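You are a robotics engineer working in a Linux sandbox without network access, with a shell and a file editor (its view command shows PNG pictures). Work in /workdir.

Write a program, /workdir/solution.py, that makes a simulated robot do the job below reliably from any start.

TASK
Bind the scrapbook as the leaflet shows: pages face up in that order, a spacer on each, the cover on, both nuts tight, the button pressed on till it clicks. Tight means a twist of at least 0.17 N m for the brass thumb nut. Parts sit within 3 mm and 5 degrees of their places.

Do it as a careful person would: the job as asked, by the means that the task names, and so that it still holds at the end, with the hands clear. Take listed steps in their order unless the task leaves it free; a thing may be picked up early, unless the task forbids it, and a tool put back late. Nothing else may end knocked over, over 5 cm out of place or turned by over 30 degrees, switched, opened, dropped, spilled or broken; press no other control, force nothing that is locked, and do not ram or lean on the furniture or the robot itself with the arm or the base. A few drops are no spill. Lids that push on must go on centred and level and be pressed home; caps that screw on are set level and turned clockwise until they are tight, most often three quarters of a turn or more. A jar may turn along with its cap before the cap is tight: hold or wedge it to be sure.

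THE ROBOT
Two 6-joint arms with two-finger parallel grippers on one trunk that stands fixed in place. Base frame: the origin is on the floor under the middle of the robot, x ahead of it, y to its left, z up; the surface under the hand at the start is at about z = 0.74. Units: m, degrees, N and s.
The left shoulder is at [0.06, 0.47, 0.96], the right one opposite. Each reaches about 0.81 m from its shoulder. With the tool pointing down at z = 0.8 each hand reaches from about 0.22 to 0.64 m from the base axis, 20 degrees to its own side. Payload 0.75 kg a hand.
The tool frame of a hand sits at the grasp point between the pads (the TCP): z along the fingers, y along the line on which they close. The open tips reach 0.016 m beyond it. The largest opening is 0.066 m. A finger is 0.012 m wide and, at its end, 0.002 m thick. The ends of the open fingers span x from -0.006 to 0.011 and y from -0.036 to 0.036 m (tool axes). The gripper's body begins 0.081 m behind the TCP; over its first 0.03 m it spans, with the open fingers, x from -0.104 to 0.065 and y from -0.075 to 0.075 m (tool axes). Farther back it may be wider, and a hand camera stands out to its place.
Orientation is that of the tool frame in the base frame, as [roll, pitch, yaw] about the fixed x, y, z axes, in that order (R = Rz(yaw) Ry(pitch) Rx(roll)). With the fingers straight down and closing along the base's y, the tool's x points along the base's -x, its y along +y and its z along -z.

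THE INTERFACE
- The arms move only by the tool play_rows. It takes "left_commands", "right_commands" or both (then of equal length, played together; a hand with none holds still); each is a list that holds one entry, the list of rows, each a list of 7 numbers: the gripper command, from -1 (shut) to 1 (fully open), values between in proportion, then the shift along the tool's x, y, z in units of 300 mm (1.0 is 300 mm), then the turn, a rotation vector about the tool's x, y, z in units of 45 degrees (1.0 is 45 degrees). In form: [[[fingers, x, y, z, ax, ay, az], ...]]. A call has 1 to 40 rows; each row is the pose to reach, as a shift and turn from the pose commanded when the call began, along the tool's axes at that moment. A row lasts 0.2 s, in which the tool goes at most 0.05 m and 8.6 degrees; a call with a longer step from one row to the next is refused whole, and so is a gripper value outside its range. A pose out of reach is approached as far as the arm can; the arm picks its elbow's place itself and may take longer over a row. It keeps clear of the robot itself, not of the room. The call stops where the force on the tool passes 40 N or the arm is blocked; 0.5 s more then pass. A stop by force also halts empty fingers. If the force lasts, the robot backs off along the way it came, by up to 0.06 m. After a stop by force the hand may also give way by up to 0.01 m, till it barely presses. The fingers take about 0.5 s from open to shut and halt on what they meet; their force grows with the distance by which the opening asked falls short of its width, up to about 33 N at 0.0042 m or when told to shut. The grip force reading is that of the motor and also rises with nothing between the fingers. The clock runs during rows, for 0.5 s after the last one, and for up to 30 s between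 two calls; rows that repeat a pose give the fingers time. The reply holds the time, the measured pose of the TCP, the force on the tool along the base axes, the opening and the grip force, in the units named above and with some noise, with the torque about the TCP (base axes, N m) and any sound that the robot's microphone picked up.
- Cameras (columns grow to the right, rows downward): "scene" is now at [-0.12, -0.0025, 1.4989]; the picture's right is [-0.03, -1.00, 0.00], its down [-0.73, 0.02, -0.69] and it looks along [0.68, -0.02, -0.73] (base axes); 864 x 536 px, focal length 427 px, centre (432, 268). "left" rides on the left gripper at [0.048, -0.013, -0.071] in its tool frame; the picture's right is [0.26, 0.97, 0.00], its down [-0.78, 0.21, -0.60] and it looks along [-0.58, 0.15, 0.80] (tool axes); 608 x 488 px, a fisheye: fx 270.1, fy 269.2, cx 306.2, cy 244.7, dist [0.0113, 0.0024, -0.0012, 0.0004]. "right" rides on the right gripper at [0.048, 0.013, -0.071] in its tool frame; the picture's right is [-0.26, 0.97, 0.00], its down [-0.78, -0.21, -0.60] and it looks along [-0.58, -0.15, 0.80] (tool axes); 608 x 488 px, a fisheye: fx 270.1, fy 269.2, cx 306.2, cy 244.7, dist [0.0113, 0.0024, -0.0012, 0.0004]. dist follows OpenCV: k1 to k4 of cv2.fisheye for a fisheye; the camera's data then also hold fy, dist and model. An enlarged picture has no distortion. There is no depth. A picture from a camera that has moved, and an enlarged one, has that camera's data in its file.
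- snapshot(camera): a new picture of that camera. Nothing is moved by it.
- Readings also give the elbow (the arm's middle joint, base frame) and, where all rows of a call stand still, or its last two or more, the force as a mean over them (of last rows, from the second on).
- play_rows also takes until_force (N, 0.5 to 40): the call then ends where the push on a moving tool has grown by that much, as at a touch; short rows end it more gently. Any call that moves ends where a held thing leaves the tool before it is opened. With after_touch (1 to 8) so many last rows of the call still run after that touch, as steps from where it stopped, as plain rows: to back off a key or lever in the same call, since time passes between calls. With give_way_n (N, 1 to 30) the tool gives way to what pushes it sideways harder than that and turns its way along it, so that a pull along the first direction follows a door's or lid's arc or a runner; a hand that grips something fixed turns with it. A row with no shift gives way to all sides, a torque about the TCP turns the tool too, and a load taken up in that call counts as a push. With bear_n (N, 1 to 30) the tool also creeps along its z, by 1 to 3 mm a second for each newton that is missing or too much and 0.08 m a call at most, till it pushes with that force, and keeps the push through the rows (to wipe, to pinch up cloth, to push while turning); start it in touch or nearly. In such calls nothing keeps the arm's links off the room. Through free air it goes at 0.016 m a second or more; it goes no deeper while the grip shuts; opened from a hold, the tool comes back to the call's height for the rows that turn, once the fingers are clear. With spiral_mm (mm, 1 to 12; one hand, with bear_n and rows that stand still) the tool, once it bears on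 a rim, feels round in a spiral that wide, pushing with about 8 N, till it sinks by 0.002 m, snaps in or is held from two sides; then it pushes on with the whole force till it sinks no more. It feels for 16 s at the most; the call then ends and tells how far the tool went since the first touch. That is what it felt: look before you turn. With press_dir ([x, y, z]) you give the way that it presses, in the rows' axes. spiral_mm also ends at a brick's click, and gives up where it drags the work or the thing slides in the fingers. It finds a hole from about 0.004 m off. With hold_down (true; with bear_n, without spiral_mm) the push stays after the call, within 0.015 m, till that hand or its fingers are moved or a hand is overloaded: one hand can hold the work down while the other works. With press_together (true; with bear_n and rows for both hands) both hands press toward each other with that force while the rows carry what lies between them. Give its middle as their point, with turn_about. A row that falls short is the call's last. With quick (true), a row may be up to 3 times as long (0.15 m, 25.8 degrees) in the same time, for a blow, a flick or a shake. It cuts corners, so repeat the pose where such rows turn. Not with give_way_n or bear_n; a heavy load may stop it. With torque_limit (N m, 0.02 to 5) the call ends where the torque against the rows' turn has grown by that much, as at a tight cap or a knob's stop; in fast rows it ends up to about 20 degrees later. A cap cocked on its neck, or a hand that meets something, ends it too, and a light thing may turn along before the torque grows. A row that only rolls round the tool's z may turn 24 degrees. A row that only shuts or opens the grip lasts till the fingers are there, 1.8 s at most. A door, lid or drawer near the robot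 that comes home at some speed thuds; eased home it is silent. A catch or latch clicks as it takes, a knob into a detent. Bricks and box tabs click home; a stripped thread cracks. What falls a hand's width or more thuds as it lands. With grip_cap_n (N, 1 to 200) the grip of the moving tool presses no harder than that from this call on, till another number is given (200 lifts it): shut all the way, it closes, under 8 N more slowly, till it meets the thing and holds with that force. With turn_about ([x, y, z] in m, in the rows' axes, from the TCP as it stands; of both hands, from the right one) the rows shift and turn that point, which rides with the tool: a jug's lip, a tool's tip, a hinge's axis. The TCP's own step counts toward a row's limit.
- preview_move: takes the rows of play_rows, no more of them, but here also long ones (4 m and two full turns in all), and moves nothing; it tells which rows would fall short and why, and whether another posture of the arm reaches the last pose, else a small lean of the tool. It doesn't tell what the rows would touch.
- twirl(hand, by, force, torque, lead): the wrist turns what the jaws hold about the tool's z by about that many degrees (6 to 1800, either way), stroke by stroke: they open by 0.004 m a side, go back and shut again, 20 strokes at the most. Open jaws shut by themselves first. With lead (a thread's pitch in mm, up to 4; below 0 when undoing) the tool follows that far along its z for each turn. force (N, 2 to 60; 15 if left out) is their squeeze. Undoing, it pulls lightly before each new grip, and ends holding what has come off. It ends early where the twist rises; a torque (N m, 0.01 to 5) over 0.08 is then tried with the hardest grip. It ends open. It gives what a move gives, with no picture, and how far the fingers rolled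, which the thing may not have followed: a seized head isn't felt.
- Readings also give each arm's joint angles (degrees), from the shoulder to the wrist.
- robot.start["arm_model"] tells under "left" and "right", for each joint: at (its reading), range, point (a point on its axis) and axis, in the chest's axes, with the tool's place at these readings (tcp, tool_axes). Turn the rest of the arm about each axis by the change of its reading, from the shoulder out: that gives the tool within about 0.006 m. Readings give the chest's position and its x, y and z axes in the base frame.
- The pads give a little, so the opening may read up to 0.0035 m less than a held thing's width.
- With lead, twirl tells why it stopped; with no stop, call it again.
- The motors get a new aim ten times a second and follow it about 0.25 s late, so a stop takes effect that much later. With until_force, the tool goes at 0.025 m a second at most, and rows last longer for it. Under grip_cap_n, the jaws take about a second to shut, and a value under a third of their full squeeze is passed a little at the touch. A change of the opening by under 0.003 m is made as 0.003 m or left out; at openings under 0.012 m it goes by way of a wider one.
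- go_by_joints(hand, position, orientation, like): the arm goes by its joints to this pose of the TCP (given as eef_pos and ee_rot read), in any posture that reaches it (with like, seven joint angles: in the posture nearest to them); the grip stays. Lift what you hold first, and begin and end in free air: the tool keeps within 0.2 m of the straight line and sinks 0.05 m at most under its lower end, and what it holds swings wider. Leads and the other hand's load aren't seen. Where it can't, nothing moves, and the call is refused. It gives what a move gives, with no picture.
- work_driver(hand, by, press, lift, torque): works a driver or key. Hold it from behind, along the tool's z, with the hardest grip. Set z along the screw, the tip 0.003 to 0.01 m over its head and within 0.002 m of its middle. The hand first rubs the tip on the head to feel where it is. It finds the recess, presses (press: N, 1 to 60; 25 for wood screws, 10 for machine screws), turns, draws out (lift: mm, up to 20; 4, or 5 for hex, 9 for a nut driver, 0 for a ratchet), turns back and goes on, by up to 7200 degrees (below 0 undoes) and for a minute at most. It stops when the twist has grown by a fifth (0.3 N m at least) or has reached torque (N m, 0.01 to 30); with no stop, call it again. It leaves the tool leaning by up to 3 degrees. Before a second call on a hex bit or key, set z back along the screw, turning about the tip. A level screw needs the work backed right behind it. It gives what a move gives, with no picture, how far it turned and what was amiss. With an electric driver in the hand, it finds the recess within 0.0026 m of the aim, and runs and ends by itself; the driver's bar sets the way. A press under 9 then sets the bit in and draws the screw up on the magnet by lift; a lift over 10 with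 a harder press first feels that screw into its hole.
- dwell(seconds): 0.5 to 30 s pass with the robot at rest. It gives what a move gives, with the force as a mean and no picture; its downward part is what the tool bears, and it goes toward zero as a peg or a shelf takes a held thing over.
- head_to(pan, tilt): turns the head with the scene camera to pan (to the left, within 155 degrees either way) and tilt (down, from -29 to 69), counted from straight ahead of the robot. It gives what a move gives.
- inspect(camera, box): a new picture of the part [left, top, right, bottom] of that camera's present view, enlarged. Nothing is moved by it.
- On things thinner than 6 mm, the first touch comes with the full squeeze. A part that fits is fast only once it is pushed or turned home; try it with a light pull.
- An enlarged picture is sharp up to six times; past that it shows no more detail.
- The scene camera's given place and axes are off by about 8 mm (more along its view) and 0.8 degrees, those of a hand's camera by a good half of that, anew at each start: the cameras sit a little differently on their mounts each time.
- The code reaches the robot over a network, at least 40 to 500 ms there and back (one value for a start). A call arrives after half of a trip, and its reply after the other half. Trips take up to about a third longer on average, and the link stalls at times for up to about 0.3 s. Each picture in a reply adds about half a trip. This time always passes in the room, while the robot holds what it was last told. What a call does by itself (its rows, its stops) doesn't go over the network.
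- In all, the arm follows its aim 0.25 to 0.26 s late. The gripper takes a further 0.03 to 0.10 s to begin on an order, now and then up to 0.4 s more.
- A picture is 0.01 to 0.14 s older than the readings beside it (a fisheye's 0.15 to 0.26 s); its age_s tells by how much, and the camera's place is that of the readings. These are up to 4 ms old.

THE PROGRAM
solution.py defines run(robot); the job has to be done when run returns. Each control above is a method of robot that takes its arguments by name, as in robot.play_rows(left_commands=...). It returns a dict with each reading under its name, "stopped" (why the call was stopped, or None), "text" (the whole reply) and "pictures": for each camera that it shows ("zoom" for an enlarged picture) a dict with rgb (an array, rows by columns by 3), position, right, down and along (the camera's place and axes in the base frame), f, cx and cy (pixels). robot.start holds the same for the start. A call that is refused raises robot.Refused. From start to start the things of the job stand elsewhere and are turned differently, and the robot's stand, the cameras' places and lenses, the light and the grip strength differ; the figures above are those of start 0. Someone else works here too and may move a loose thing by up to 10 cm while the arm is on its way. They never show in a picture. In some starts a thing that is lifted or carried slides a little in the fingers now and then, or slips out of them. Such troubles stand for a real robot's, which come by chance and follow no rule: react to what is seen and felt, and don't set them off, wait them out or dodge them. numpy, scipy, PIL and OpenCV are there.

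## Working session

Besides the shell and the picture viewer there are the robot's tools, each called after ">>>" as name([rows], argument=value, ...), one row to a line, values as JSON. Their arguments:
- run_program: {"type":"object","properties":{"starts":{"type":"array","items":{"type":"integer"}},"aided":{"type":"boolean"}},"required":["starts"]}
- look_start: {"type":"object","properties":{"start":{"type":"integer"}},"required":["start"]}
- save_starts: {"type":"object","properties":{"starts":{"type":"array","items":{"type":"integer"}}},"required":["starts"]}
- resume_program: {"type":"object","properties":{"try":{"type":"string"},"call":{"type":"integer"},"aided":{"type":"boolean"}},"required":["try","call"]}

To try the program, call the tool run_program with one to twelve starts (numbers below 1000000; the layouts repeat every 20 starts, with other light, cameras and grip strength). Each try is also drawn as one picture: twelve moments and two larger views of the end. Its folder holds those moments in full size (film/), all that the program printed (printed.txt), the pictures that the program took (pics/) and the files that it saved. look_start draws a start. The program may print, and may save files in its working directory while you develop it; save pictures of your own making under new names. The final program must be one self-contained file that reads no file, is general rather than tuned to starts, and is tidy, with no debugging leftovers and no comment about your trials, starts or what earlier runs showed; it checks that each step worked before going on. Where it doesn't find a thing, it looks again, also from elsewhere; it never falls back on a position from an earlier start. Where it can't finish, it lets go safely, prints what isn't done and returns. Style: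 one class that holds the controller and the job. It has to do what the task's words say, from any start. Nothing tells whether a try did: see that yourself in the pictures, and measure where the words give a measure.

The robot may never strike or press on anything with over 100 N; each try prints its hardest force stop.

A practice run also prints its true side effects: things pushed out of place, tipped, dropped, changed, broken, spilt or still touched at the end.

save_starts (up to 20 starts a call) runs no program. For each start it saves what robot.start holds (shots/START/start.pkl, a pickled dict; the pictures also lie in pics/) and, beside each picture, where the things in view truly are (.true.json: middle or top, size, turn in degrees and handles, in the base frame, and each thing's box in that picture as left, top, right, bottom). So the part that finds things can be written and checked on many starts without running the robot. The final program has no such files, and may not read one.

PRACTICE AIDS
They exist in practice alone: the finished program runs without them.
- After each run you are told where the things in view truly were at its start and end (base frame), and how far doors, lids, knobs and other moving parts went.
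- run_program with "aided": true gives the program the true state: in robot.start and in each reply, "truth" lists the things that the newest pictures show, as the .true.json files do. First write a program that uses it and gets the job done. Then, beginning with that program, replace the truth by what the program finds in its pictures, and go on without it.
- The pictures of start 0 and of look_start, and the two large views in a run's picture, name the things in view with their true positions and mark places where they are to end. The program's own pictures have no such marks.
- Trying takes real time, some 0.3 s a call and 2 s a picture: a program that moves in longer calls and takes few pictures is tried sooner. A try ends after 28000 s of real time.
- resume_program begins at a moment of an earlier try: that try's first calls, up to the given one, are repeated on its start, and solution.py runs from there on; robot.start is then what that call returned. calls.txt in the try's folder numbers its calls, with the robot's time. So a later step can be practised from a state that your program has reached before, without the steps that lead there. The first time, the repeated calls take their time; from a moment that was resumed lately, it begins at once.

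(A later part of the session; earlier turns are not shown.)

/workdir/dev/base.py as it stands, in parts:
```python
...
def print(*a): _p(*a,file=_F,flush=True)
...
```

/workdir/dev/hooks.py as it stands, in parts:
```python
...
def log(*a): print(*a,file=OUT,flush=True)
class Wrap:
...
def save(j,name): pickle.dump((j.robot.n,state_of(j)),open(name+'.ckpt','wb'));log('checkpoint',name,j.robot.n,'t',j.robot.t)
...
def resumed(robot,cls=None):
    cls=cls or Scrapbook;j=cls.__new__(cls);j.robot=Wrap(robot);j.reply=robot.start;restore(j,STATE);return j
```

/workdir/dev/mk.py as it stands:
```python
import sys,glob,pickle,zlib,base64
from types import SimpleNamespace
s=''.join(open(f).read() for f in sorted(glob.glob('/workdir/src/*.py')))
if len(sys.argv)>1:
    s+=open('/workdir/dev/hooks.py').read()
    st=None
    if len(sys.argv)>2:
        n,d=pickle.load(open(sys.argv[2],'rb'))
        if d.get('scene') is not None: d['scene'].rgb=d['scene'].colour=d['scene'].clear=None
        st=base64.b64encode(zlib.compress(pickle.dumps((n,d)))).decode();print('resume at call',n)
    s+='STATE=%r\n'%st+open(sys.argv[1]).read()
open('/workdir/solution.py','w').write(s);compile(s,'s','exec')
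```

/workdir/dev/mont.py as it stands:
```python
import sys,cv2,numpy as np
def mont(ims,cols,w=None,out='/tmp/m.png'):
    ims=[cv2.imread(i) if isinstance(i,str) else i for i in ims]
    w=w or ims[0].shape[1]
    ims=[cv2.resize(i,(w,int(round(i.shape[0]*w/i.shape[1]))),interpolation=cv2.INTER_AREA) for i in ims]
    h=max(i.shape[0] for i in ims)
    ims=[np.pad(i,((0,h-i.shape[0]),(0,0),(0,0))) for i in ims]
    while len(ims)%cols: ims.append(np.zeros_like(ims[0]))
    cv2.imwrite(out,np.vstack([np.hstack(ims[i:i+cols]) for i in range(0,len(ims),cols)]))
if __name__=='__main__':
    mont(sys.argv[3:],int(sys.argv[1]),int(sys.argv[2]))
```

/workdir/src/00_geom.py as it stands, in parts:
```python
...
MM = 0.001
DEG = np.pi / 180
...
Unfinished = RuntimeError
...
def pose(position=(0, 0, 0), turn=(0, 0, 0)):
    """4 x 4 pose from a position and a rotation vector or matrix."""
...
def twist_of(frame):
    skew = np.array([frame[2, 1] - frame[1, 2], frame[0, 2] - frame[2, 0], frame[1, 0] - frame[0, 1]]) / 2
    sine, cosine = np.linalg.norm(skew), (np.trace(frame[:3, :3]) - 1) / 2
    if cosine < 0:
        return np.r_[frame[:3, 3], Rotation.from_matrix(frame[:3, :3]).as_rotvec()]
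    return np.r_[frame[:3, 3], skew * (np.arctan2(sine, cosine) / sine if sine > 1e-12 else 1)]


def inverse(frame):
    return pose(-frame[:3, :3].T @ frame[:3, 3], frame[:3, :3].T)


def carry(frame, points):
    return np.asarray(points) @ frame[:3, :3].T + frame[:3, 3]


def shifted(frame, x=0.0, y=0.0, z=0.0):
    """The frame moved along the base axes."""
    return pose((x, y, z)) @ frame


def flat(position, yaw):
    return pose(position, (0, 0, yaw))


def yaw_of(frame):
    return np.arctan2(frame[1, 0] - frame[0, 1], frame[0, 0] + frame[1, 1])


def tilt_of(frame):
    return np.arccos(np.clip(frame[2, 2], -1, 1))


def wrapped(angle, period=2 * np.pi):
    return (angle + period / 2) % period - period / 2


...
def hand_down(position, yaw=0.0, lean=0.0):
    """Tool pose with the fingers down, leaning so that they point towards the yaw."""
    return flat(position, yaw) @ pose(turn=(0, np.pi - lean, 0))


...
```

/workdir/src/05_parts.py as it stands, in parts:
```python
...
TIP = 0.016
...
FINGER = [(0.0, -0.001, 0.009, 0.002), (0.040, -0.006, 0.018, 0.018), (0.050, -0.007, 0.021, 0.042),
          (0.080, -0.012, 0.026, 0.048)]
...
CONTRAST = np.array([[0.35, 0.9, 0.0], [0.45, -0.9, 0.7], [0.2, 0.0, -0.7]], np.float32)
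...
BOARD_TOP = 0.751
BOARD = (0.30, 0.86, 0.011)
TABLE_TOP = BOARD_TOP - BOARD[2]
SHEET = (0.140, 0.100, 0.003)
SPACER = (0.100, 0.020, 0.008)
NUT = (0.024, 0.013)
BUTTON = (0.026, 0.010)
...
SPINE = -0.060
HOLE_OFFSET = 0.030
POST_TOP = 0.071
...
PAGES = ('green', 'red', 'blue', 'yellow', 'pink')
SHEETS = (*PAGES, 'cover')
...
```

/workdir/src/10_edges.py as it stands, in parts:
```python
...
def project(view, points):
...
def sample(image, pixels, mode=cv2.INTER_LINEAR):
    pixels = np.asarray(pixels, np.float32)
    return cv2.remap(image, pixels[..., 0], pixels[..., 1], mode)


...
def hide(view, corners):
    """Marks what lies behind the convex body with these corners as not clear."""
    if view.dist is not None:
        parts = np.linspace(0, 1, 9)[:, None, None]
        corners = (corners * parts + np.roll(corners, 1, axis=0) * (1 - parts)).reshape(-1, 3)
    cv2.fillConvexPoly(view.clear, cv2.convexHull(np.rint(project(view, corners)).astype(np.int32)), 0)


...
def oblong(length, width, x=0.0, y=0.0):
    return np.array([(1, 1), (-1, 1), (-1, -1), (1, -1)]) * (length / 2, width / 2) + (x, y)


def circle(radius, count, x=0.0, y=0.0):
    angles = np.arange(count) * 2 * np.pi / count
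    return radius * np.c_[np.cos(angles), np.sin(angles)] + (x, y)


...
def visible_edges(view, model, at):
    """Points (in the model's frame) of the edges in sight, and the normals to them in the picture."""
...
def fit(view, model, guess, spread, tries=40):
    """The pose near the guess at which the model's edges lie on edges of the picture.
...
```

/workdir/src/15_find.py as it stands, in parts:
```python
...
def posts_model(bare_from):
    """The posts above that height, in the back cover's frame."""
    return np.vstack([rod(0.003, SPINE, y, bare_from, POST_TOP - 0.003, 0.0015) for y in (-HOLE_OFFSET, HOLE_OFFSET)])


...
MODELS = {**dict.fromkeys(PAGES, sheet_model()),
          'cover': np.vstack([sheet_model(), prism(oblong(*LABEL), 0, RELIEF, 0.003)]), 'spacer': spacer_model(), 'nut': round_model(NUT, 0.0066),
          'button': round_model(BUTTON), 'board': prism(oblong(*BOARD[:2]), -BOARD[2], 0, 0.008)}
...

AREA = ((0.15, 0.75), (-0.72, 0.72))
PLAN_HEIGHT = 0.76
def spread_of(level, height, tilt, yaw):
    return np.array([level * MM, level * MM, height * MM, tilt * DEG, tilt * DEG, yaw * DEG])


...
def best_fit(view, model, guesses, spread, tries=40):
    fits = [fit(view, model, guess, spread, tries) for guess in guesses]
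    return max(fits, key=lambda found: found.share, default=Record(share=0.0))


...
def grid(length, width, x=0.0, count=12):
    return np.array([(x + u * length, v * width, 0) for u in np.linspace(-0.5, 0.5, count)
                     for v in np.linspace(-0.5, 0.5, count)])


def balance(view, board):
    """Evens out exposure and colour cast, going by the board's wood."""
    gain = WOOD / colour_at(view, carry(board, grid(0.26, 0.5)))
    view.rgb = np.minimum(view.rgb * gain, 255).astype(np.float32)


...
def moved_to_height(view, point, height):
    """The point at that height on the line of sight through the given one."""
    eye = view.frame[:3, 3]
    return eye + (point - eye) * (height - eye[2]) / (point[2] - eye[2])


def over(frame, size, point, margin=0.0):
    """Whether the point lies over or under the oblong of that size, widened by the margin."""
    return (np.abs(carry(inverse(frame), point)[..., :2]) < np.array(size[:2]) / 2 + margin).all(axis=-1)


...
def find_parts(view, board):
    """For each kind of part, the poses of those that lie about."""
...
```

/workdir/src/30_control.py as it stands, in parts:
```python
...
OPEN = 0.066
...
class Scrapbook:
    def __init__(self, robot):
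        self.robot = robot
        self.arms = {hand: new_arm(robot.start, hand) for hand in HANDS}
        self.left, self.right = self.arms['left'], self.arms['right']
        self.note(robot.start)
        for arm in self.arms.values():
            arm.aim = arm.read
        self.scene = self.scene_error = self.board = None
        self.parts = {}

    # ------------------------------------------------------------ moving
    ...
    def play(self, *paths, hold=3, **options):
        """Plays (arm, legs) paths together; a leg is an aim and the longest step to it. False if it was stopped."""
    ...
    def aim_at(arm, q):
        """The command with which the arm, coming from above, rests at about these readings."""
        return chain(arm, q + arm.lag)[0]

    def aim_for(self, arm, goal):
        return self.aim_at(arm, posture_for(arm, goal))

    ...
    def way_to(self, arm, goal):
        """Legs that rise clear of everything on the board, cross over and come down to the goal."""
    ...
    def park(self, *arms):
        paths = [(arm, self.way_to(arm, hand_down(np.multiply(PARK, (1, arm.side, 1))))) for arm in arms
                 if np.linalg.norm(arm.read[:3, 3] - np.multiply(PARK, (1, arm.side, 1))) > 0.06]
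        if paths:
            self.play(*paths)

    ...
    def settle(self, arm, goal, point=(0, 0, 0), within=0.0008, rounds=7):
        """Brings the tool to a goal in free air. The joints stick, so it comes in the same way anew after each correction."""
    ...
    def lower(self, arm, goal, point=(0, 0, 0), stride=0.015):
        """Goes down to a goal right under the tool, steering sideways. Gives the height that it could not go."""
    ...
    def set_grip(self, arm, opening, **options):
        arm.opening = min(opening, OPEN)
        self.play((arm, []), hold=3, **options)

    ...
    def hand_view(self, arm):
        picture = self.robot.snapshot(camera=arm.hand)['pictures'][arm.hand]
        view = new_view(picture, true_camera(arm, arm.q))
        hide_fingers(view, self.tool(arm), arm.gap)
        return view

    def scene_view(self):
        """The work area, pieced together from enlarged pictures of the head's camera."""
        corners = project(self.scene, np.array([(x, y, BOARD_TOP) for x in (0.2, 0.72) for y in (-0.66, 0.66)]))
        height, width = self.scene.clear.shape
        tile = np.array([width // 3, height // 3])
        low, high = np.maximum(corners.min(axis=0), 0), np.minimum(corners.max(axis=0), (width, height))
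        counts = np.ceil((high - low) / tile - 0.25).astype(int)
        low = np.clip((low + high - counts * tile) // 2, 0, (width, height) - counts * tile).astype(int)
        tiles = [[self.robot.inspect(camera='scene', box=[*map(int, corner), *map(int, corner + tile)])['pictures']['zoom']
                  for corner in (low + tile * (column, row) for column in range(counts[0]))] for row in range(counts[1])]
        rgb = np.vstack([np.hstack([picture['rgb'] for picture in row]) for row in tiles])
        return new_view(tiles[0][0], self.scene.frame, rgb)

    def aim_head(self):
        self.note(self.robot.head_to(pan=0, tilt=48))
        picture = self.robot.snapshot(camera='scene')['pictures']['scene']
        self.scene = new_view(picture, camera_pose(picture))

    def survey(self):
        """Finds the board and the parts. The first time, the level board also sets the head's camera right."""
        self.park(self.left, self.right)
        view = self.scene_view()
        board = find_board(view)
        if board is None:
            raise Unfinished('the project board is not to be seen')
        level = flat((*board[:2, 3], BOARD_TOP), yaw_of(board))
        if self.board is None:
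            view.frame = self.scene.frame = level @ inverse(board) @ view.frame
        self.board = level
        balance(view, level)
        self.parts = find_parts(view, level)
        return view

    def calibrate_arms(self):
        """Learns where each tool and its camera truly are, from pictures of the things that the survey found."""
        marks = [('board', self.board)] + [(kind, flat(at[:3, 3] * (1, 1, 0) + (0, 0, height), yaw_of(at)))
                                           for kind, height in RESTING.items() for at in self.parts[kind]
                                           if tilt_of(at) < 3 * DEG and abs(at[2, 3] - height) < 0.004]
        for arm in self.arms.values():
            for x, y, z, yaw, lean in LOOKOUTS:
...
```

```bash
cd /workdir
cat > src/25_plan.py <<'E'


# ---------------------------------------------------------------- grasps and free room

PAD = 0.004
WRIST = 0.20
EASY_REACH, FULL_REACH = 0.545, 0.585
# Sheets are taken by their raised decoration: its middle, its width and the turn of its flats.
HANDLES = {'green': (0.012, 0, 0.054, 0), 'red': (0.012, 0.008, 0.042, 0), 'blue': (0.012, 0, 0.048, 0),
           'yellow': (0.012, -0.007, 0.034, 0), 'pink': (0.012, 0, 0.039, -22.5), 'cover': (0.010, 0.016, 0.052, 0)}
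WIDTHS = {name: handle[2] for name, handle in HANDLES.items()} | {'spacer': SPACER[1], 'nut': NUT[0], 'button': BUTTON[0]}
# The box round each kind of part: its size and the height of its middle in the part's frame.
BOXES = dict.fromkeys(SHEETS, ((*SHEET[:2], 0.018), -0.001)) | {
    'spacer': (SPACER, 0), 'nut': ((0.021, 0.021, NUT[1]), -NUT[1] / 2), 'button': ((0.023, 0.023, BUTTON[1]), -BUTTON[1] / 2)}
# The robot's own stand, the pegs on the board and the place of the frame that holds the back cover.
STAND = (pose((0.0, 0, 0.73)), (0.354, 1.4, 0.2))
PEGS = ((-0.085, 0.0), (-0.085, 0.06))
FRAME = flat((0.06, 0, SHEET[2]), -np.pi / 2)


def box_of(kind, at):
    size, middle = BOXES[kind]
    return at @ pose((0, 0, middle)), size


def corners_of(box):
    frame, size = box
    return carry(frame, np.array([(x, y, z) for z in (-0.5, 0.5) for x, y in oblong(1, 1)]) * size)


def clearance(points, boxes):
    """The least distance from the points to the boxes; below zero where one lies inside."""
    least = 1.0
    for frame, size in boxes:
        beyond = np.abs((points - frame[:3, 3]) @ frame[:3, :3]) - np.array(size) / 2
        least = min(least, (np.linalg.norm(np.maximum(beyond, 0), axis=1) + np.minimum(beyond.max(axis=1), 0)).min())
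    return least


def hand_points(opening):
    """Points on the fingers, the gripper's body and its camera, in the tool frame."""
    heights = np.array([0, 0.004, 0.008, 0.013, 0.02, 0.03, 0.04, 0.05, 0.065, 0.08])
    back, front, thick = (np.interp(heights, np.array(FINGER)[:, 0], column) for column in np.array(FINGER)[:, 1:].T)
    fingers = [np.c_[back + (front - back) * across, side * (opening / 2 + thick * out), TIP - heights]
               for across in (0, 0.5, 1) for out in (0, 0.5, 1) for side in (-1, 1)]
    body = grid(0.169, 0.15, -0.02, 6) - (0, 0, 0.081)
    camera = grid(0.0, 0.06, 0.064, 3) - (0, 0, 0.058)
    return np.vstack([*fingers, body, camera])


def stretch(arm, tool):
    """The distance from the shoulder to the wrist."""
    return np.linalg.norm(carry(tool, (0, 0, -WRIST)) - arm.base[:3, 3])


def strain(arm, tool):
    """A cost that grows as the arm nears its full reach or the wrist the end of its roll; infinite beyond."""
    outward = tool[:2, 3] - arm.base[:2, 3]
    roll = abs(wrapped(np.arctan2(tool[1, 1], tool[0, 1]) - np.pi / 2 - np.arctan2(outward[1], outward[0])))
    reach = stretch(arm, tool)
    if not 0.2 < reach < FULL_REACH or roll > 150 * DEG:
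        return np.inf
    return 100 * max(0, reach - EASY_REACH) + 0.15 * roll


def upright(at):
    """A spacer's frame with the upper face on top."""
    return at if at[2, 2] >= 0 else at @ pose(turn=(np.pi, 0, 0))


def grasps(kind, flip):
    """Tool poses in the part's frame, each with a cost. With flip, a sheet may be taken from its far side too."""
    if kind == 'nut':
        return [(hand_down((0, 0, 0.003 - NUT[1] + TIP), yaw * DEG), 0) for yaw in range(0, 360, 15)]
    if kind == 'button':
        spots = [(0, 0, 0.002 - BUTTON[1], yaw, 0) for yaw in range(0, 360, 15)]
    elif kind == 'spacer':
        spots = [(x * MM, 0, 0.0015 - SPACER[2] / 2, yaw, abs(x) / 12) for x in range(-24, 25, 8) for yaw in (0, 180)]
    else:
        x, y, _, turn = HANDLES[kind]
        spots = [(x, y, 0.0015, yaw + turn, 0) for yaw in ((90, 270) if flip else (90,))]
    return [(hand_down((x, y, z + 0.005 * np.sin(lean * DEG)), yaw * DEG, lean * DEG) @ pose((-PAD, 0, -TIP)), cost + lean / 20)
            for x, y, z, yaw, cost in spots for lean in ((0,) if kind == 'button' else (0, 12, 20, 27, 35))]


def best_grasp(arm, kind, at, boxes, flip=False):
    """The cheapest way for the arm to take the part; its cost is infinite if there is none."""
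    best = Record(cost=np.inf)
    for opening in (WIDTHS[kind] + 0.014, WIDTHS[kind] + 0.008):
        points = hand_points(min(opening, OPEN))
        for grasp, cost in grasps(kind, flip):
            tool = at @ grasp
            cost += strain(arm, tool) + 60 * (WIDTHS[kind] + 0.014 - opening)
            if cost < best.cost:
                room = clearance(carry(tool, points), boxes)
                cost += 1000 * max(0, 0.004 - room) if room > -0.002 else np.inf
                if cost < best.cost:
                    best = Record(cost=cost, tool=tool, opening=opening, arm=arm)
    return best


def table_room(view, board):
    """How far the table goes on beyond the board's near edge and beyond its left end."""
    rooms, steps = [], np.arange(0.012, 0.30, 0.002)
    for starts, way in (([(-BOARD[0] / 2, y, 0) for y in np.linspace(-0.42, 0.42, 15)], (-1, 0, 0)),
                        ([(x, BOARD[1] / 2, 0) for x in np.linspace(-0.05, 0.14, 9)], (0, 1, 0))):
        points = carry(board, np.array(starts)[:, None] + steps[:, None] * way - (0, 0, BOARD[2]))
        colours = np.log(sample(view.rgb, project(view, points.reshape(-1, 3)).reshape(len(starts), -1, 2)) + 10)
        profile = np.median(colours, axis=0)
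        jumps = np.linalg.norm((profile[2:] - profile[:-2]) @ (CONTRAST * (1, 2, 2)), axis=1) > 0.15
        rooms.append(steps[np.argmax(jumps) + 1] if jumps.any() else steps[-1])
    return rooms
E
cat > src/40_job.py <<'E'

    # ------------------------------------------------------------ taking and laying down

    def boxes(self, but=None):
        """What a hand or a part must keep clear of. The board and the table are set a little lower than they are."""
        book = self.board @ FRAME
        boxes = [STAND, (pose((0.5, 0, TABLE_TOP - 0.053)), (1, 2, 0.1)), (self.board @ pose((0, 0, -0.0085)), BOARD),
                 (book, (0.162, 0.122, 0.001)), (book @ pose((0, 0, self.stack / 2)), (*SHEET[:2], self.stack + 0.016)),
                 (book @ pose((SPINE, 0, POST_TOP / 2)), (0.006, 2 * HOLE_OFFSET + 0.006, POST_TOP))]
        boxes += [(self.board @ pose((*peg, 0.004)), (0.005, 0.005, 0.008)) for peg in PEGS]
        return boxes + [box_of(kind, at) for kind, poses in self.parts.items() for at in poses if at is not but]

    def sight(self, view, kind, at):
        """The pose of a part that should lie about there, or None."""
        if kind in ('nut', 'button'):
            found = fit(view, MODELS[kind], at, spread_of(3, 1, 2, 0))
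        elif kind == 'spacer':
            odd = tilt_of(at) > 6 * DEG
            guesses = [at @ pose(turn=(roll * DEG, 0, 0)) for roll in ((0, -12, 12) if odd else (0,))]
            found = best_fit(view, MODELS[kind], guesses, spread_of(4, 5, 8, 3) if odd else spread_of(2.5, 2, 1.5, 2), 80)
        else:
            found = fit(view, MODELS[kind], at, spread_of(2.5, 1.5, 1, 2))
        self.trace('sight', view, kind, at, found)
        return found.at if found.share > 0.62 and found.count > 35 else None

    def take(self, grasp, kind, at, flip=False):
        """Picks the part up and gives its pose in the hand, or None where it is not there or did not come along."""
        arm, boxes = grasp.arm, self.boxes(but=at)
        arm.opening = OPEN
        self.play((arm, self.way_to(arm, shifted(grasp.tool, z=0.065))), hold=0)
        for _ in range(3):
            self.settle(arm, shifted(grasp.tool, z=0.028), within=0.001 if kind == 'nut' else 0.0015)
            self.play((arm, []), hold=0)
            at = self.sight(self.hand_view(arm), kind, at)
            if at is None:
                return None
            planned, grasp = grasp, best_grasp(arm, kind, at, boxes, flip)
            if grasp.cost == np.inf:
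                return None
            change = twist_of(inverse(planned.tool) @ grasp.tool)
            if np.linalg.norm(change[:2]) < 0.002 and np.linalg.norm(change[3:]) < 2 * DEG:
                break
        self.set_grip(arm, grasp.opening)
        short = self.lower(arm, grasp.tool)
        self.trace('lowered', arm, grasp.tool)
        if short < 0.003:
            held = inverse(self.tool(arm)) @ at
            self.set_grip(arm, 0)
            self.trace('shut', arm, grasp.tool)
            if self.holds(arm, kind):
                self.play((arm, [(shifted(arm.aim, z=0.03), 0.01), (shifted(arm.aim, z=0.06), 0.02)]), hold=0)
                if self.holds(arm, kind):
                    return shifted(held, y=-(held @ inverse(inverse(grasp.tool) @ at))[1, 3])
        self.let_go(arm, grasp.opening)
        return None

    @staticmethod
    def holds(arm, kind):
        return -0.006 < arm.gap - WIDTHS[kind] < 0.004

    def let_go(self, arm, opening):
        self.set_grip(arm, opening)
        self.play((arm, [(shifted(arm.aim, z=0.03), 0.01), (shifted(arm.aim, z=0.06), 0.02)]), hold=0)

    def in_hand(self, view, arm, kind, held):
        """How the held part sits in the hand now, or None where it is not to be seen there."""
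        tool = self.tool(arm)
        for spread in (spread_of(1.5, 1, 1.5, 1.5), spread_of(4, 3, 6, 6)):
            found = fit(view, MODELS[kind], tool @ held, spread * (1, 1, 1, 1, 1, kind not in ('nut', 'button')), 80)
            self.trace('held', view, kind, tool @ held, found)
            if found.share > 0.65 and found.count > 25:
                return inverse(tool) @ found.at
        return None

    def free_place(self, arm, kind, held, board):
        """Where on the board the arm can lay the held part so that the left hand, with the board there, gets it best."""
        size, middle = BOXES[kind]
        margin = np.array((0.012, 0.03, 0) if kind == 'spacer' else (0.012, 0.012, 0))
        height = SHEET[2] if kind in SHEETS else size[2] / 2 - middle
        boxes = self.boxes()[3:] + [box_of('cover', self.board @ riser) for riser in self.risers]
        outline = grid(*(size + margin)[:2], count=17)
        grasp = min(grasps(kind, False), key=lambda pair: pair[1])[0]
        places = []
        for x in np.arange(-0.12, 0.121, 0.01):
            for y in np.arange(-0.40, 0.401, 0.01):
                for yaw in range(0, 360, 30):
                    place = flat((x, y, height), yaw * DEG)
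                    cost = strain(arm, self.board @ place @ inverse(held))
                    if cost < np.inf and over(np.eye(4), BOARD, corners_of(box_of(kind, place)), 0.008).all():
                        taken = board @ place @ grasp
                        places.append((cost + min(strain(self.left, taken), 20) + 3 * stretch(self.left, taken), place))
        for _, place in sorted(places, key=lambda pair: pair[0]):
            at = self.board @ place
            if (clearance(carry(at, outline) * (1, 1, 0) + (0, 0, BOARD_TOP + 0.003), boxes) > 0
                    and clearance(carry(at @ inverse(held), hand_points(WIDTHS[kind] + 0.01)), self.boxes()) > 0.002):
                return at
        raise Unfinished(f'there is no room on the board to lay down the {NAMES[kind]}')

    def lay_down(self, arm, kind, held, board=None):
        """Lays the held part on a free place of the board; gives that place, or None if the part was lost."""
        at = self.free_place(arm, kind, held, self.board if board is None else board)
        self.play((arm, self.way_to(arm, shifted(at @ inverse(held), z=0.065))))
        held = self.in_hand(self.hand_view(arm), arm, kind, held) if self.holds(arm, kind) else None
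        if held is None:
            return None
        goal = at @ inverse(held)
        self.settle(arm, shifted(goal, z=0.028), held[:3, 3], within=0.002)
        self.lower(arm, shifted(goal, z=0.001), held[:3, 3])
        self.let_go(arm, WIDTHS[kind] + 0.01)
        self.parts[kind].append(at)
        return at

    def forget(self, kind, at):
        self.parts[kind] = [other for other in self.parts[kind] if other is not at]

    def fetch(self, kind):
        """Gets a part of that kind into the left hand and gives its pose there. The right hand passes on what lies too far."""
        for _ in range(8):
            choices = [(best_grasp(arm, kind, at, self.boxes(but=at), flip=arm is self.right), at)
                       for at in self.parts[kind] for arm in self.arms.values()]
            grasp, at = min(choices, key=lambda pair: pair[0].cost + 3.5 * (pair[0].arm is self.right),
                            default=(Record(cost=np.inf), None))
            if grasp.cost < np.inf:
                arm = grasp.arm
                self.park(self.right if arm is self.left else self.left)
                held = self.take(grasp, kind, at, flip=arm is self.right)
                if held is not None:
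                    self.forget(kind, at)
                    if arm is self.left:
                        return held
                    if self.lay_down(arm, kind, held) is not None:
                        continue
            self.survey()
        raise Unfinished(f'the {NAMES[kind]} could not be picked up')

    # ------------------------------------------------------------ the board

    def touch_end(self, arm):
        """Brings the shut fingers, their flat backs upright, down beside the board's end on the arm's side."""
        boxes = self.boxes()[3:]
        tools = [self.board @ hand_down((x, arm.side * (BOARD[1] / 2 + 0.008), 0.003 - BOARD[2]), -arm.side * np.pi / 2, 10 * DEG)
                 @ pose((0, 0, -TIP)) for x in sorted(np.arange(-0.1, 0.11, 0.005), key=abs)]
        tool = max(tools, key=lambda tool: min(0.02, clearance(carry(tool, hand_points(0)), boxes[:2] + boxes[-len(self.parts['spacer']) or len(boxes):])))
        arm.opening = 0
        self.play((arm, self.way_to(arm, shifted(tool, z=0.07))), hold=0)
        self.settle(arm, shifted(tool, z=0.035), within=0.002)
        if self.lower(arm, tool) > 0.003:
            raise Unfinished('the fingers do not get down beside the board')
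        return self.tool(arm)[:3, 3] - (0, arm.side * 0.007, 0)

    def leave_end(self, arm):
        lean = (arm.aim @ inverse(self.aim_at(arm, arm.q)))[1, 3]
        slack = self.aim_at(arm, arm.q)
        self.play((arm, [(slack, 0.01), (shifted(slack, y=arm.side * 0.012), 0.006), (shifted(slack, y=arm.side * 0.012, z=0.08), 0.02)]), hold=0)

    def push_board(self, distance):
        """Pushes the board along y with the hand at the end that it moves away from."""
        arm = self.right if distance > 0 else self.left
        goal = self.touch_end(arm) + (0, distance, 0)
        for _ in range(int(abs(distance) / 0.02) + 8):
            miss = goal - self.tool(arm)[:3, 3]
            if miss[1] * np.sign(distance) < 0.004:
                break
            stride = np.clip(miss * (0.6, 1, 0.5), (-0.006, -0.03, -0.002), (0.006, 0.03, 0))
            self.play((arm, [(shifted(arm.aim, *stride), 0.005)]), hold=0)
            self.trace('push', arm, pose(goal))
        self.leave_end(arm)

    def draw_board(self, distance):
        """Moves the board along x, pinched by its ends between the two hands."""
        arms = self.left, self.right
        goals = [self.touch_end(arm) + (distance, 0, 0) for arm in arms]
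        for _ in range(int(abs(distance) / 0.015) + 8):
            misses = [goal - self.tool(arm)[:3, 3] for arm, goal in zip(arms, goals)]
            if max(miss[0] * np.sign(distance) for miss in misses) < 0.005:
                break
            paths = []
            for arm, miss in zip(arms, misses):
                pinch = -arm.side * 0.03 - (arm.aim[1, 3] - self.aim_at(arm, arm.q)[1, 3])
                pinched = shifted(arm.aim, y=pinch)
                paths.append((arm, [(pinched, 0.005), (shifted(pinched, x=np.clip(miss[0], -0.02, 0.02)), 0.003)]))
            self.play(*paths, hold=0)
            for arm, goal in zip(arms, goals):
                self.trace('draw', arm, pose(goal))
        self.play(*[(arm, [(self.aim_at(arm, arm.q), 0.006)]) for arm in arms], hold=0)
        for arm in arms:
            self.leave_end(arm)

    def move_board(self, place):
        """Slides the board, with all that lies on it, to that place."""
        for axis, move in ((0, self.draw_board), (1, self.push_board)):
            for _ in range(3):
                distance = place[axis] - self.board[axis, 3]
                if abs(distance) < 0.018:
                    break
                move(distance)
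                self.survey()

    # ------------------------------------------------------------ the book

    def see_posts(self, view, spread):
        """Updates the back cover's pose from its posts. False where they are not to be seen."""
        model = posts_model(min(self.stack + 0.002, POST_TOP - 0.012))
        found = fit(view, model, self.book, spread_of(spread, 0.2, 0.15, spread / 2))
        self.trace('posts', view, model, self.book, found)
        if found.share > 0.7 and found.count >= 20:
            self.book = found.at
        return self.book is found.at

    def thread(self, kind, held):
        """Lowers the held sheet or spacer over the posts and leaves it on the stack. False if that did not work."""
        arm = self.left
        if kind == 'spacer':
            seat = flat((SPINE, 0, self.stack + SPACER[2] / 2), np.pi / 2)
            if (self.book @ seat @ inverse(held))[:3, 0] @ self.book[:3, 1] > 0:
                seat = seat @ pose(turn=(0, 0, np.pi))
            thickness, holes = SPACER[2], np.zeros(3)
        else:
            seat, thickness, holes = pose((0, 0, self.stack + SHEET[2])), SHEET[2], np.array((SPINE, 0, 0))
        above = POST_TOP - self.stack

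        def goal(height):
            return self.book @ pose((0, 0, height)) @ seat @ inverse(held)

        self.play((arm, self.way_to(arm, shifted(goal(above + 0.04), 0.03, -0.028))), hold=0)
        self.play((arm, [(self.aim_for(arm, shifted(goal(above + 0.018), 0.03, -0.028)), 0.008)]))
        view = self.hand_view(arm)
        held = self.in_hand(view, arm, kind, held) if self.holds(arm, kind) else None
        if held is None:
            return False
        hide(view, corners_of((self.tool(arm) @ held, (*BOXES[kind][0][:2] + np.array(0.003), 0.008))))
        if not self.see_posts(view, 2):
            return False
        for _ in range(3):
            self.settle(arm, goal(above + 0.010), carry(held, holes), within=0.0006)
            self.play((arm, []), hold=0)
            self.trace('settled', arm, goal(above + 0.010), carry(held, holes))
            before, held = held, self.in_hand(self.hand_view(arm), arm, kind, held)
            if held is None:
                return False
            if np.linalg.norm((carry(held, holes) - carry(before, holes))[:2]) < 0.0007:
                break
        self.lower(arm, goal(above + 0.002), carry(held, holes))
        self.trace('at tips', arm, goal(above + 0.002), carry(held, holes))
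        self.lower(arm, goal(max(above - 0.013, 0.001)), carry(held, holes), stride=0.008)
        self.trace('threaded', arm, goal(max(above - 0.013, 0.001)), carry(held, holes))
        self.in_hand(self.hand_view(arm), arm, kind, held)
        self.lower(arm, goal(0.001), carry(held, holes))
        self.trace('seated', arm, goal(0.001), carry(held, holes))
        self.let_go(arm, WIDTHS[kind] + 0.012)
        arm.opening = OPEN
        self.play((arm, [(self.aim_for(arm, shifted(goal(max(above, 0.02) + 0.025), 0.01, 0.0)), 0.02)]))
        view = self.hand_view(arm)
        found = self.sight(view, kind, self.book @ seat)
        self.stack += thickness
        self.see_posts(view, 1)
        return found is not None
E
python3 - <<'E'
p='/workdir/src/30_control.py';s=open(p).read()
s=s.replace("        self.scene = self.scene_error = self.board = None\n        self.parts = {}\n","""        self.scene = self.board = self.book = None
        self.parts, self.risers, self.stack = {}, [], 0.0

    def trace(self, *details):
        pass
""")
s=s.replace("for x in (0.2, 0.72) for y in (-0.66, 0.66)]))","for x in (0.21, 0.68) for y in (-0.62, 0.76)]))").replace("/ tile - 0.25).astype(int)","/ tile - 0.1).astype(int).clip(1, 3)")
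s=s.replace("""        level = flat((*board[:2, 3], BOARD_TOP), yaw_of(board))
        if self.board is None:
            view.frame = self.scene.frame = level @ inverse(board) @ view.frame
        self.board = level
        balance(view, level)
        self.parts = find_parts(view, level)
""","""        if self.board is None:
            eye = view.frame[:3, 3]
            righting = pose(eye, flat((0, 0, 0), yaw_of(board))[:3, :3] @ board[:3, :3].T) @ pose(-eye)
            righting = shifted(righting, z=BOARD_TOP - (righting @ board)[2, 3])
            view.frame = self.scene.frame = righting @ view.frame
            board = righting @ board
        self.board = flat((*moved_to_height(view, board[:3, 3], BOARD_TOP)[:2], BOARD_TOP), yaw_of(board))
        self.book = self.board @ FRAME
        balance(view, self.board)
        self.parts = find_parts(view, self.board)
        self.parts['spacer'] = [upright(at) for at in self.parts['spacer']]
        self.trace('survey', view)
""")
open(p,'w').write(s)
p='/workdir/src/15_find.py';s=open(p).read()
s=s.replace("AREA = ((0.15, 0.75), (-0.72, 0.72))","AREA = ((0.15, 0.75), (-0.66, 0.80))")
open(p,'w').write(s)
p='/workdir/src/05_parts.py';s=open(p).read()
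s+="""NAMES = {name: name + ' page' for name in PAGES} | {name: name for name in ('cover', 'spacer', 'nut', 'button')}
"""
open(p,'w').write(s)
E
cat >> dev/hooks.py <<'E'
def drawn(view,items,scale=1):
    im=np.ascontiguousarray(view.rgb[...,::-1].astype(np.uint8));im[view.clear==0]=im[view.clear==0]*.75+np.array([40,0,0])
    for m,at in items:
        p,n=visible_edges(view,m,at)
        if len(p):
            for u in project(view,carry(at,p)): cv2.circle(im,tuple(np.rint(u*16).astype(int).tolist()),10,(255,255,0),-1,cv2.LINE_AA,4)
    return im
class Dev(Scrapbook):
    def trace(j,tag,*a):
        n=j.robot.n
        if tag=='survey':
            cv2.imwrite('d%03d_survey.jpg'%n,drawn(a[0],[(MODELS['board'],j.board)]+[(MODELS[k],at) for k,v in j.parts.items() for at in v]))
            log(n,'survey t %.0f'%j.robot.t,j.board[:2,3]*1e3,'%.1f'%(yaw_of(j.board)/DEG),''.join(k[:2]+str(len(v))+' ' for k,v in j.parts.items()))
        elif tag in('sight','held','posts'):
            view,kind,at,f=a;m=MODELS[kind] if isinstance(kind,str) else kind;name=kind if isinstance(kind,str) else ''
            cv2.imwrite('d%03d_%s%s.jpg'%(n,tag,name),drawn(view,[(m,f.at)]),[cv2.IMWRITE_JPEG_QUALITY,92])
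            pickle.dump((dict(frame=view.frame,clear=view.clear,focal=view.focal,centre=view.centre,dist=view.dist),m,at),open('d%03d_%s%s.pkl'%(n,tag,name),'wb')) if KEEP else None
            log(n,' ',tag,name,'sh %.2f n %d'%(f.share,f.count),'at',f.at[:3,3]*1e3,'d',(f.at[:3,3]-at[:3,3])*1e3,twist_of(pose(turn=f.at[:3,:3]@at[:3,:3].T))[3:]/DEG)
        elif isinstance(a[0],Record):
            arm=a[0];sh,tu=j.miss(arm,a[1],a[2] if len(a)>2 else (0,0,0))
            log(n,' ',tag,arm.hand[0],'miss',sh*1e3,tu/DEG if tag not in('push','draw') else (arm.aim[:3,3]-arm.read[:3,3])*1e3,'F',arm.force.round(),'gap %.1f D %.0f'%(arm.gap*1e3,stretch(arm,j.tool(arm))*1e3))
        else: log(n,' ',tag,*a)
KEEP=False
E
sed -i 's/cls=cls or Scrapbook/cls=cls or Dev/' dev/hooks.py
cat > dev/e8.py <<'E'
def run(robot):
    j=Dev(Wrap(robot))
    j.park(j.left,j.right);j.aim_head();v=j.survey();room=table_room(v,j.board);log('room',room)
    j.risers=[inverse(j.board)@j.parts[n][0] for n in SHEETS];j.home=j.board[:2,3].copy()
    j.calibrate_arms()
    for a in j.arms.values(): log(a.hand,a.residue,len(a.sightings),a.errors[:6]/DEG,a.errors[6:9]*1e3,a.errors[12:15]*1e3)
    save(j,'cal')
    j.move_board((max(j.board[0,3]-room[0]-.02,.425),min(j.board[1,3]+room[1]+.01,.24)))
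    save(j,'moved')
    for k in ('green','spacer','red','spacer'):
        held=j.fetch(k);log('thread',k,j.thread(k,held))
    j.survey();save(j,'four')
E
python3 dev/mk.py dev/e8.py
```

```text
(no output)
```

>>> run_program(starts=[43], aided=true)

```text
start 43: the program crashed; ended at 239 s after 129 calls; force stops 5, the hardest at 40 N; side effects: none; picture: runs/019_start43/film.png
truly, at the start (base frame, m): green leaf page middle [0.56, 0.38, 0.763], turned -90.0 degrees; spacer strip middle [0.41, -0.12, 0.755], turned -88.0 degrees; red heart page middle [0.56, 0.21, 0.763], turned -90.0 degrees; spacer strip middle [0.41, -0.175, 0.755], turned -93.0 degrees; blue domino page middle [0.41, 0.38, 0.763], turned -90.0 degrees; spacer strip middle [0.41, -0.23, 0.755], turned -90.0 degrees; yellow house page middle [0.56, -0.15, 0.763], turned -90.0 degrees; spacer strip middle [0.433, -0.398, 0.755], turned 15.0 degrees; pink tile page middle [0.41, 0.21, 0.763], turned -90.0 degrees; spacer strip middle [0.352, -0.375, 0.755], turned -28.0 degrees; black front cover middle [0.56, -0.32, 0.763], turned -90.0 degrees; brass thumb nut middle [0.455, -0.022, 0.757], turned -143.0 degrees; brass thumb nut middle [0.395, -0.07, 0.757], turned -102.0 degrees; orange cover button middle [0.391, 0.102, 0.756], turned 16.0 degrees; glue book project board middle [0.485, 0.03, 0.749], turned -90.0 degrees; back cover with posts middle [0.545, 0.03, 0.788], turned -90.0 degrees
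truly, at the end (base frame, m): green leaf page middle [0.52, 0.544, 0.763], turned -87.0 degrees; spacer strip middle [0.401, 0.041, 0.755], turned -82.0 degrees; red heart page middle [0.527, 0.376, 0.763], turned -87.0 degrees; spacer strip middle [0.404, -0.014, 0.755], turned -88.0 degrees; blue domino page middle [0.372, 0.535, 0.763], turned -87.0 degrees; spacer strip middle [0.408, -0.068, 0.755], turned -85.0 degrees; yellow house page middle [0.545, 0.02, 0.763], turned -87.0 degrees; spacer strip middle [0.432, -0.262, 0.75], turned 3.0 degrees; pink tile page middle [0.381, 0.365, 0.763], turned -86.0 degrees; spacer strip middle [0.365, -0.212, 0.755], turned -23.0 degrees; black front cover middle [0.553, -0.146, 0.763], turned -87.0 degrees; brass thumb nut middle [0.437, 0.139, 0.757], turned -139.0 degrees; brass thumb nut middle [0.383, 0.089, 0.757], turned -97.0 degrees; orange cover button middle [0.36, 0.271, 0.756], turned 28.0 degrees; glue book project board middle [0.461, 0.207, 0.749], turned -87.0 degrees; back cover with posts middle [0.52, 0.21, 0.788], turned -87.0 degrees
Traceback (most recent call last):
  File "solution.py", line 1276, in run
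    held=j.fetch(k);log('thread',k,j.thread(k,held))
  File "solution.py", line 1080, in fetch
    grasp, at = min(choices, key=lambda pair: pair[0].cost + 3.5 * (pair[0].arm is self.right),
                ~~~^^^^^^^^^^^^^^^^^^^^^^^^^^^^^^^^^^^^^^^^^^^^^^^^^^^^^^^^^^^^^^^^^^^^^^^^^^^^
  File "solution.py", line 1080, in <lambda>
    grasp, at = min(choices, key=lambda pair: pair[0].cost + 3.5 * (pair[0].arm is self.right),
                                                                    ^^^^^^^^^^^
AttributeError: 'types.SimpleNamespace' object has no attribute 'arm'
```

```bash
cd /workdir; cat $(ls -d runs/* | tail -1)/out.txt
```

```text
6 survey t 5 [472.1  29.5] 0.2 gr1 re1 bl1 ye1 pi1 co1 nu2 bu1 sp5 
room [np.float64(0.044), np.float64(0.23800000000000002)]
left 0.4012261366129623 44 [-0.2 -0.   0.4 -0.2 -0.2 -0.6] [-13.1  -2.6   2.3] [ 0.1 -2.6  4.1]
right 0.8247776937972012 54 [-0.2 -0.  -0.3  1.1 -1.5 -3.3] [-17.9  -2.8  -0.8] [ 5.4  1.4 -3.3]
checkpoint cal 44 t 83.4
58   draw l miss [-39.   -2.9  -0.2] [-11.4 -22.1  -1.1] F [15. 11.  0.] gap 0.0 D 396
58   draw r miss [-40.1   2.8   0.4] [-15.8  25.4  -4.2] F [14. -9.  2.] gap 0.0 D 401
59   draw l miss [-19.3  -1.6  -0.4] [-11.8 -25.3  -1.2] F [14. 12.  1.] gap 0.0 D 376
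59   draw r miss [-23.4   4.3   0.4] [-19.1  31.1  -4.2] F [ 16. -10.   1.] gap 0.0 D 383
60   draw l miss [-0.3 -0.3 -0.6] [-12.2 -25.4  -1.4] F [14. 13. -0.] gap 0.0 D 357
60   draw r miss [-4.2  5.4  0.6] [-19.8  30.6  -4.1] F [ 16. -13.   1.] gap 0.0 D 364
67 survey t 127 [436.7  26.8] 0.7 gr1 re1 bl1 ye1 pi1 co1 nu2 bu0 sp0 
74   push r miss [  0.5 216.5   1.2] [-3.8 24.3 -4.4] F [-10. -12.  11.] gap 0.0 D 383
75   push r miss [ -2.5 212.3   1.5] [-6.6 50.3 -4.1] F [ -8. -17.   3.] gap 0.0 D 387
  STOP 76 play_rows stopped in row 5 (right hand): the arm was blocked (hand on something outside); the commanded pose is now the measured one
76   push r miss [ -6.5 203.1   1.4] [-4.4 -1.1 -5.2] F [-1.  0.  0.] gap 0.0 D 390
77   push r miss [ -6.2 203.    1.5] [-8.1 28.9 -5.1] F [ -4. -12.   5.] gap 0.0 D 390
78   push r miss [ -7.7 195.6   0.9] [-13.3  51.7  -5.7] F [-11. -21.  21.] gap 0.0 D 392
79   push r miss [ -8.  166.4  -0.2] [-18.3  53.1  -6.7] F [ -8. -21.  17.] gap 0.0 D 397
  STOP 80 play_rows stopped in row 7 (right hand): the arm was blocked (hand on something outside); the commanded pose is now the measured one
80   push r miss [ -9.2 149.5  -0.6] [-4.1 -1.6 -5.4] F [ 3.  1. -0.] gap 0.0 D 401
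81   push r miss [ -8.3 147.4  -0.6] [-8.8 26.4 -5.7] F [ -9. -12.   7.] gap 0.0 D 401
82   push r miss [-10.7 139.5  -1.1] [-16.3  48.7  -6.5] F [ -9. -23.  15.] gap 0.0 D 406
  STOP 83 play_rows stopped in row 7 (right hand): the arm was blocked (hand on something outside); the commanded pose is now the measured one
83   push r miss [-14.  120.7  -1.2] [-3.9 -1.9 -5.6] F [2. 0. 0.] gap 0.0 D 414
84   push r miss [-13.6 120.1  -1.1] [-9.6 27.7 -6.2] F [-10. -14.   5.] gap 0.0 D 414
85   push r miss [-17.2 114.5  -1.5] [-19.4  52.3  -7.2] F [-15. -24.  15.] gap 0.0 D 421
  STOP 86 play_rows stopped in row 7 (right hand): the arm was blocked (hand on something outside); the commanded pose is now the measured one
86   push r miss [-22.4  95.2  -2.2] [-3.7 -2.1 -5.8] F [4. 2. 0.] gap 0.0 D 432
87   push r miss [-21.3  94.7  -2. ] [-8.7 27.5 -6.7] F [-10. -13.   5.] gap 0.0 D 433
88   push r miss [-25.6  89.5  -2.2] [-19.1  52.5  -8. ] F [-16. -25.  15.] gap 0.0 D 441
89   push r miss [-24.5  48.8  -3. ] [-24.3  42.2  -9.7] F [ -6. -18.   8.] gap 0.0 D 454
90   push r miss [-30.1  37.9  -3.1] [-36.1  61.5 -11.4] F [-13. -29.  20.] gap 0.0 D 467
  STOP 91 play_rows stopped in row 3 (right hand): the force on the tool passed its limit at 40 N (the readings are from after the stop); the commanded pose is now the measured one
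91   push r miss [-32.6  35.1  -3.1] [-3.2 -2.5 -6.3] F [ 5.  2. -1.] gap 0.0 D 470
96 survey t 180 [442.6 266.3] 1.2 gr1 re1 bl1 ye1 pi1 co1 nu2 bu1 sp5 
103   push l miss [  4.9 -21.4   0.7] [  6.7 -13.4   8.5] F [ 7. 12.  1.] gap 0.0 D 446
104   push l miss [ 4.6 -4.3  0.6] [  9.3 -17.7   8.5] F [ 3. 10.  5.] gap 0.0 D 437
105   push l miss [1.8 2.9 0.4] [  9.3 -14.7   8.3] F [ 1.  6. -2.] gap 0.0 D 437
110 survey t 205 [444. 272.] 1.2 gr1 re1 bl1 ye1 pi1 co1 nu2 bu1 sp5 
116   push l miss [  1.5 -33.1   4.3] [  5.6 -17.7  14. ] F [15. 17. -8.] gap 0.0 D 454
  STOP 117 play_rows stopped in row 7 (left hand): the force on the tool passed its limit at 40 N (the readings are from after the stop); the commanded pose is now the measured one
117   push l miss [  2.3 -33.4   3.4] [2.9 3.  6.5] F [-2. -1. -0.] gap 0.0 D 446
118   push l miss [  4.4 -32.4   4.2] [  6.4 -26.    7.3] F [ 14.  20. -10.] gap 0.0 D 436
  STOP 119 play_rows stopped in row 6 (left hand): the force on the tool passed its limit at 40 N (the readings are from after the stop); the commanded pose is now the measured one
119   push l miss [  6.  -32.7   3.7] [3.2 2.8 6.6] F [-2. -1. -0.] gap 0.0 D 430
120   push l miss [  7.7 -31.8   4. ] [  8.4 -26.3   6.9] F [10. 18. -8.] gap 0.0 D 421
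  STOP 121 play_rows stopped in row 7 (left hand): the force on the tool passed its limit at 40 N (the readings are from after the stop); the commanded pose is now the measured one
121   push l miss [  8.8 -32.2   3.3] [3.4 2.6 6.6] F [ 1.  0. -1.] gap 0.0 D 414
122   push l miss [ 10.2 -30.8   3.5] [ 10.1 -26.1   6.8] F [10. 17. -7.] gap 0.0 D 407
123   push l miss [ 11.  -30.2   2.9] [ 17.  -55.5   6.2] F [ 13.  30. -16.] gap 0.0 D 401
  STOP 124 play_rows stopped in row 3 (left hand): the force on the tool passed its limit at 40 N (the readings are from after the stop); the commanded pose is now the measured one
124   push l miss [ 11.8 -31.1   2.9] [3.7 2.4 6.7] F [-1. -0. -0.] gap 0.0 D 400
129 survey t 239 [442.7 269.4] 1.1 gr1 re1 bl1 ye1 pi1 co1 nu2 bu1 sp5 
checkpoint moved 129 t 239.0
```

```bash
cd /workdir/runs/019_start43 && rm -f /tmp/m.png; python3 ../../dev/mont.py 2 950 d006_survey.jpg d067_survey.jpg d096_survey.jpg d129_survey.jpg; python3 -c "
import cv2;print(cv2.imread('d006_survey.jpg').shape)"
```

```text
(536, 2592, 3)
```

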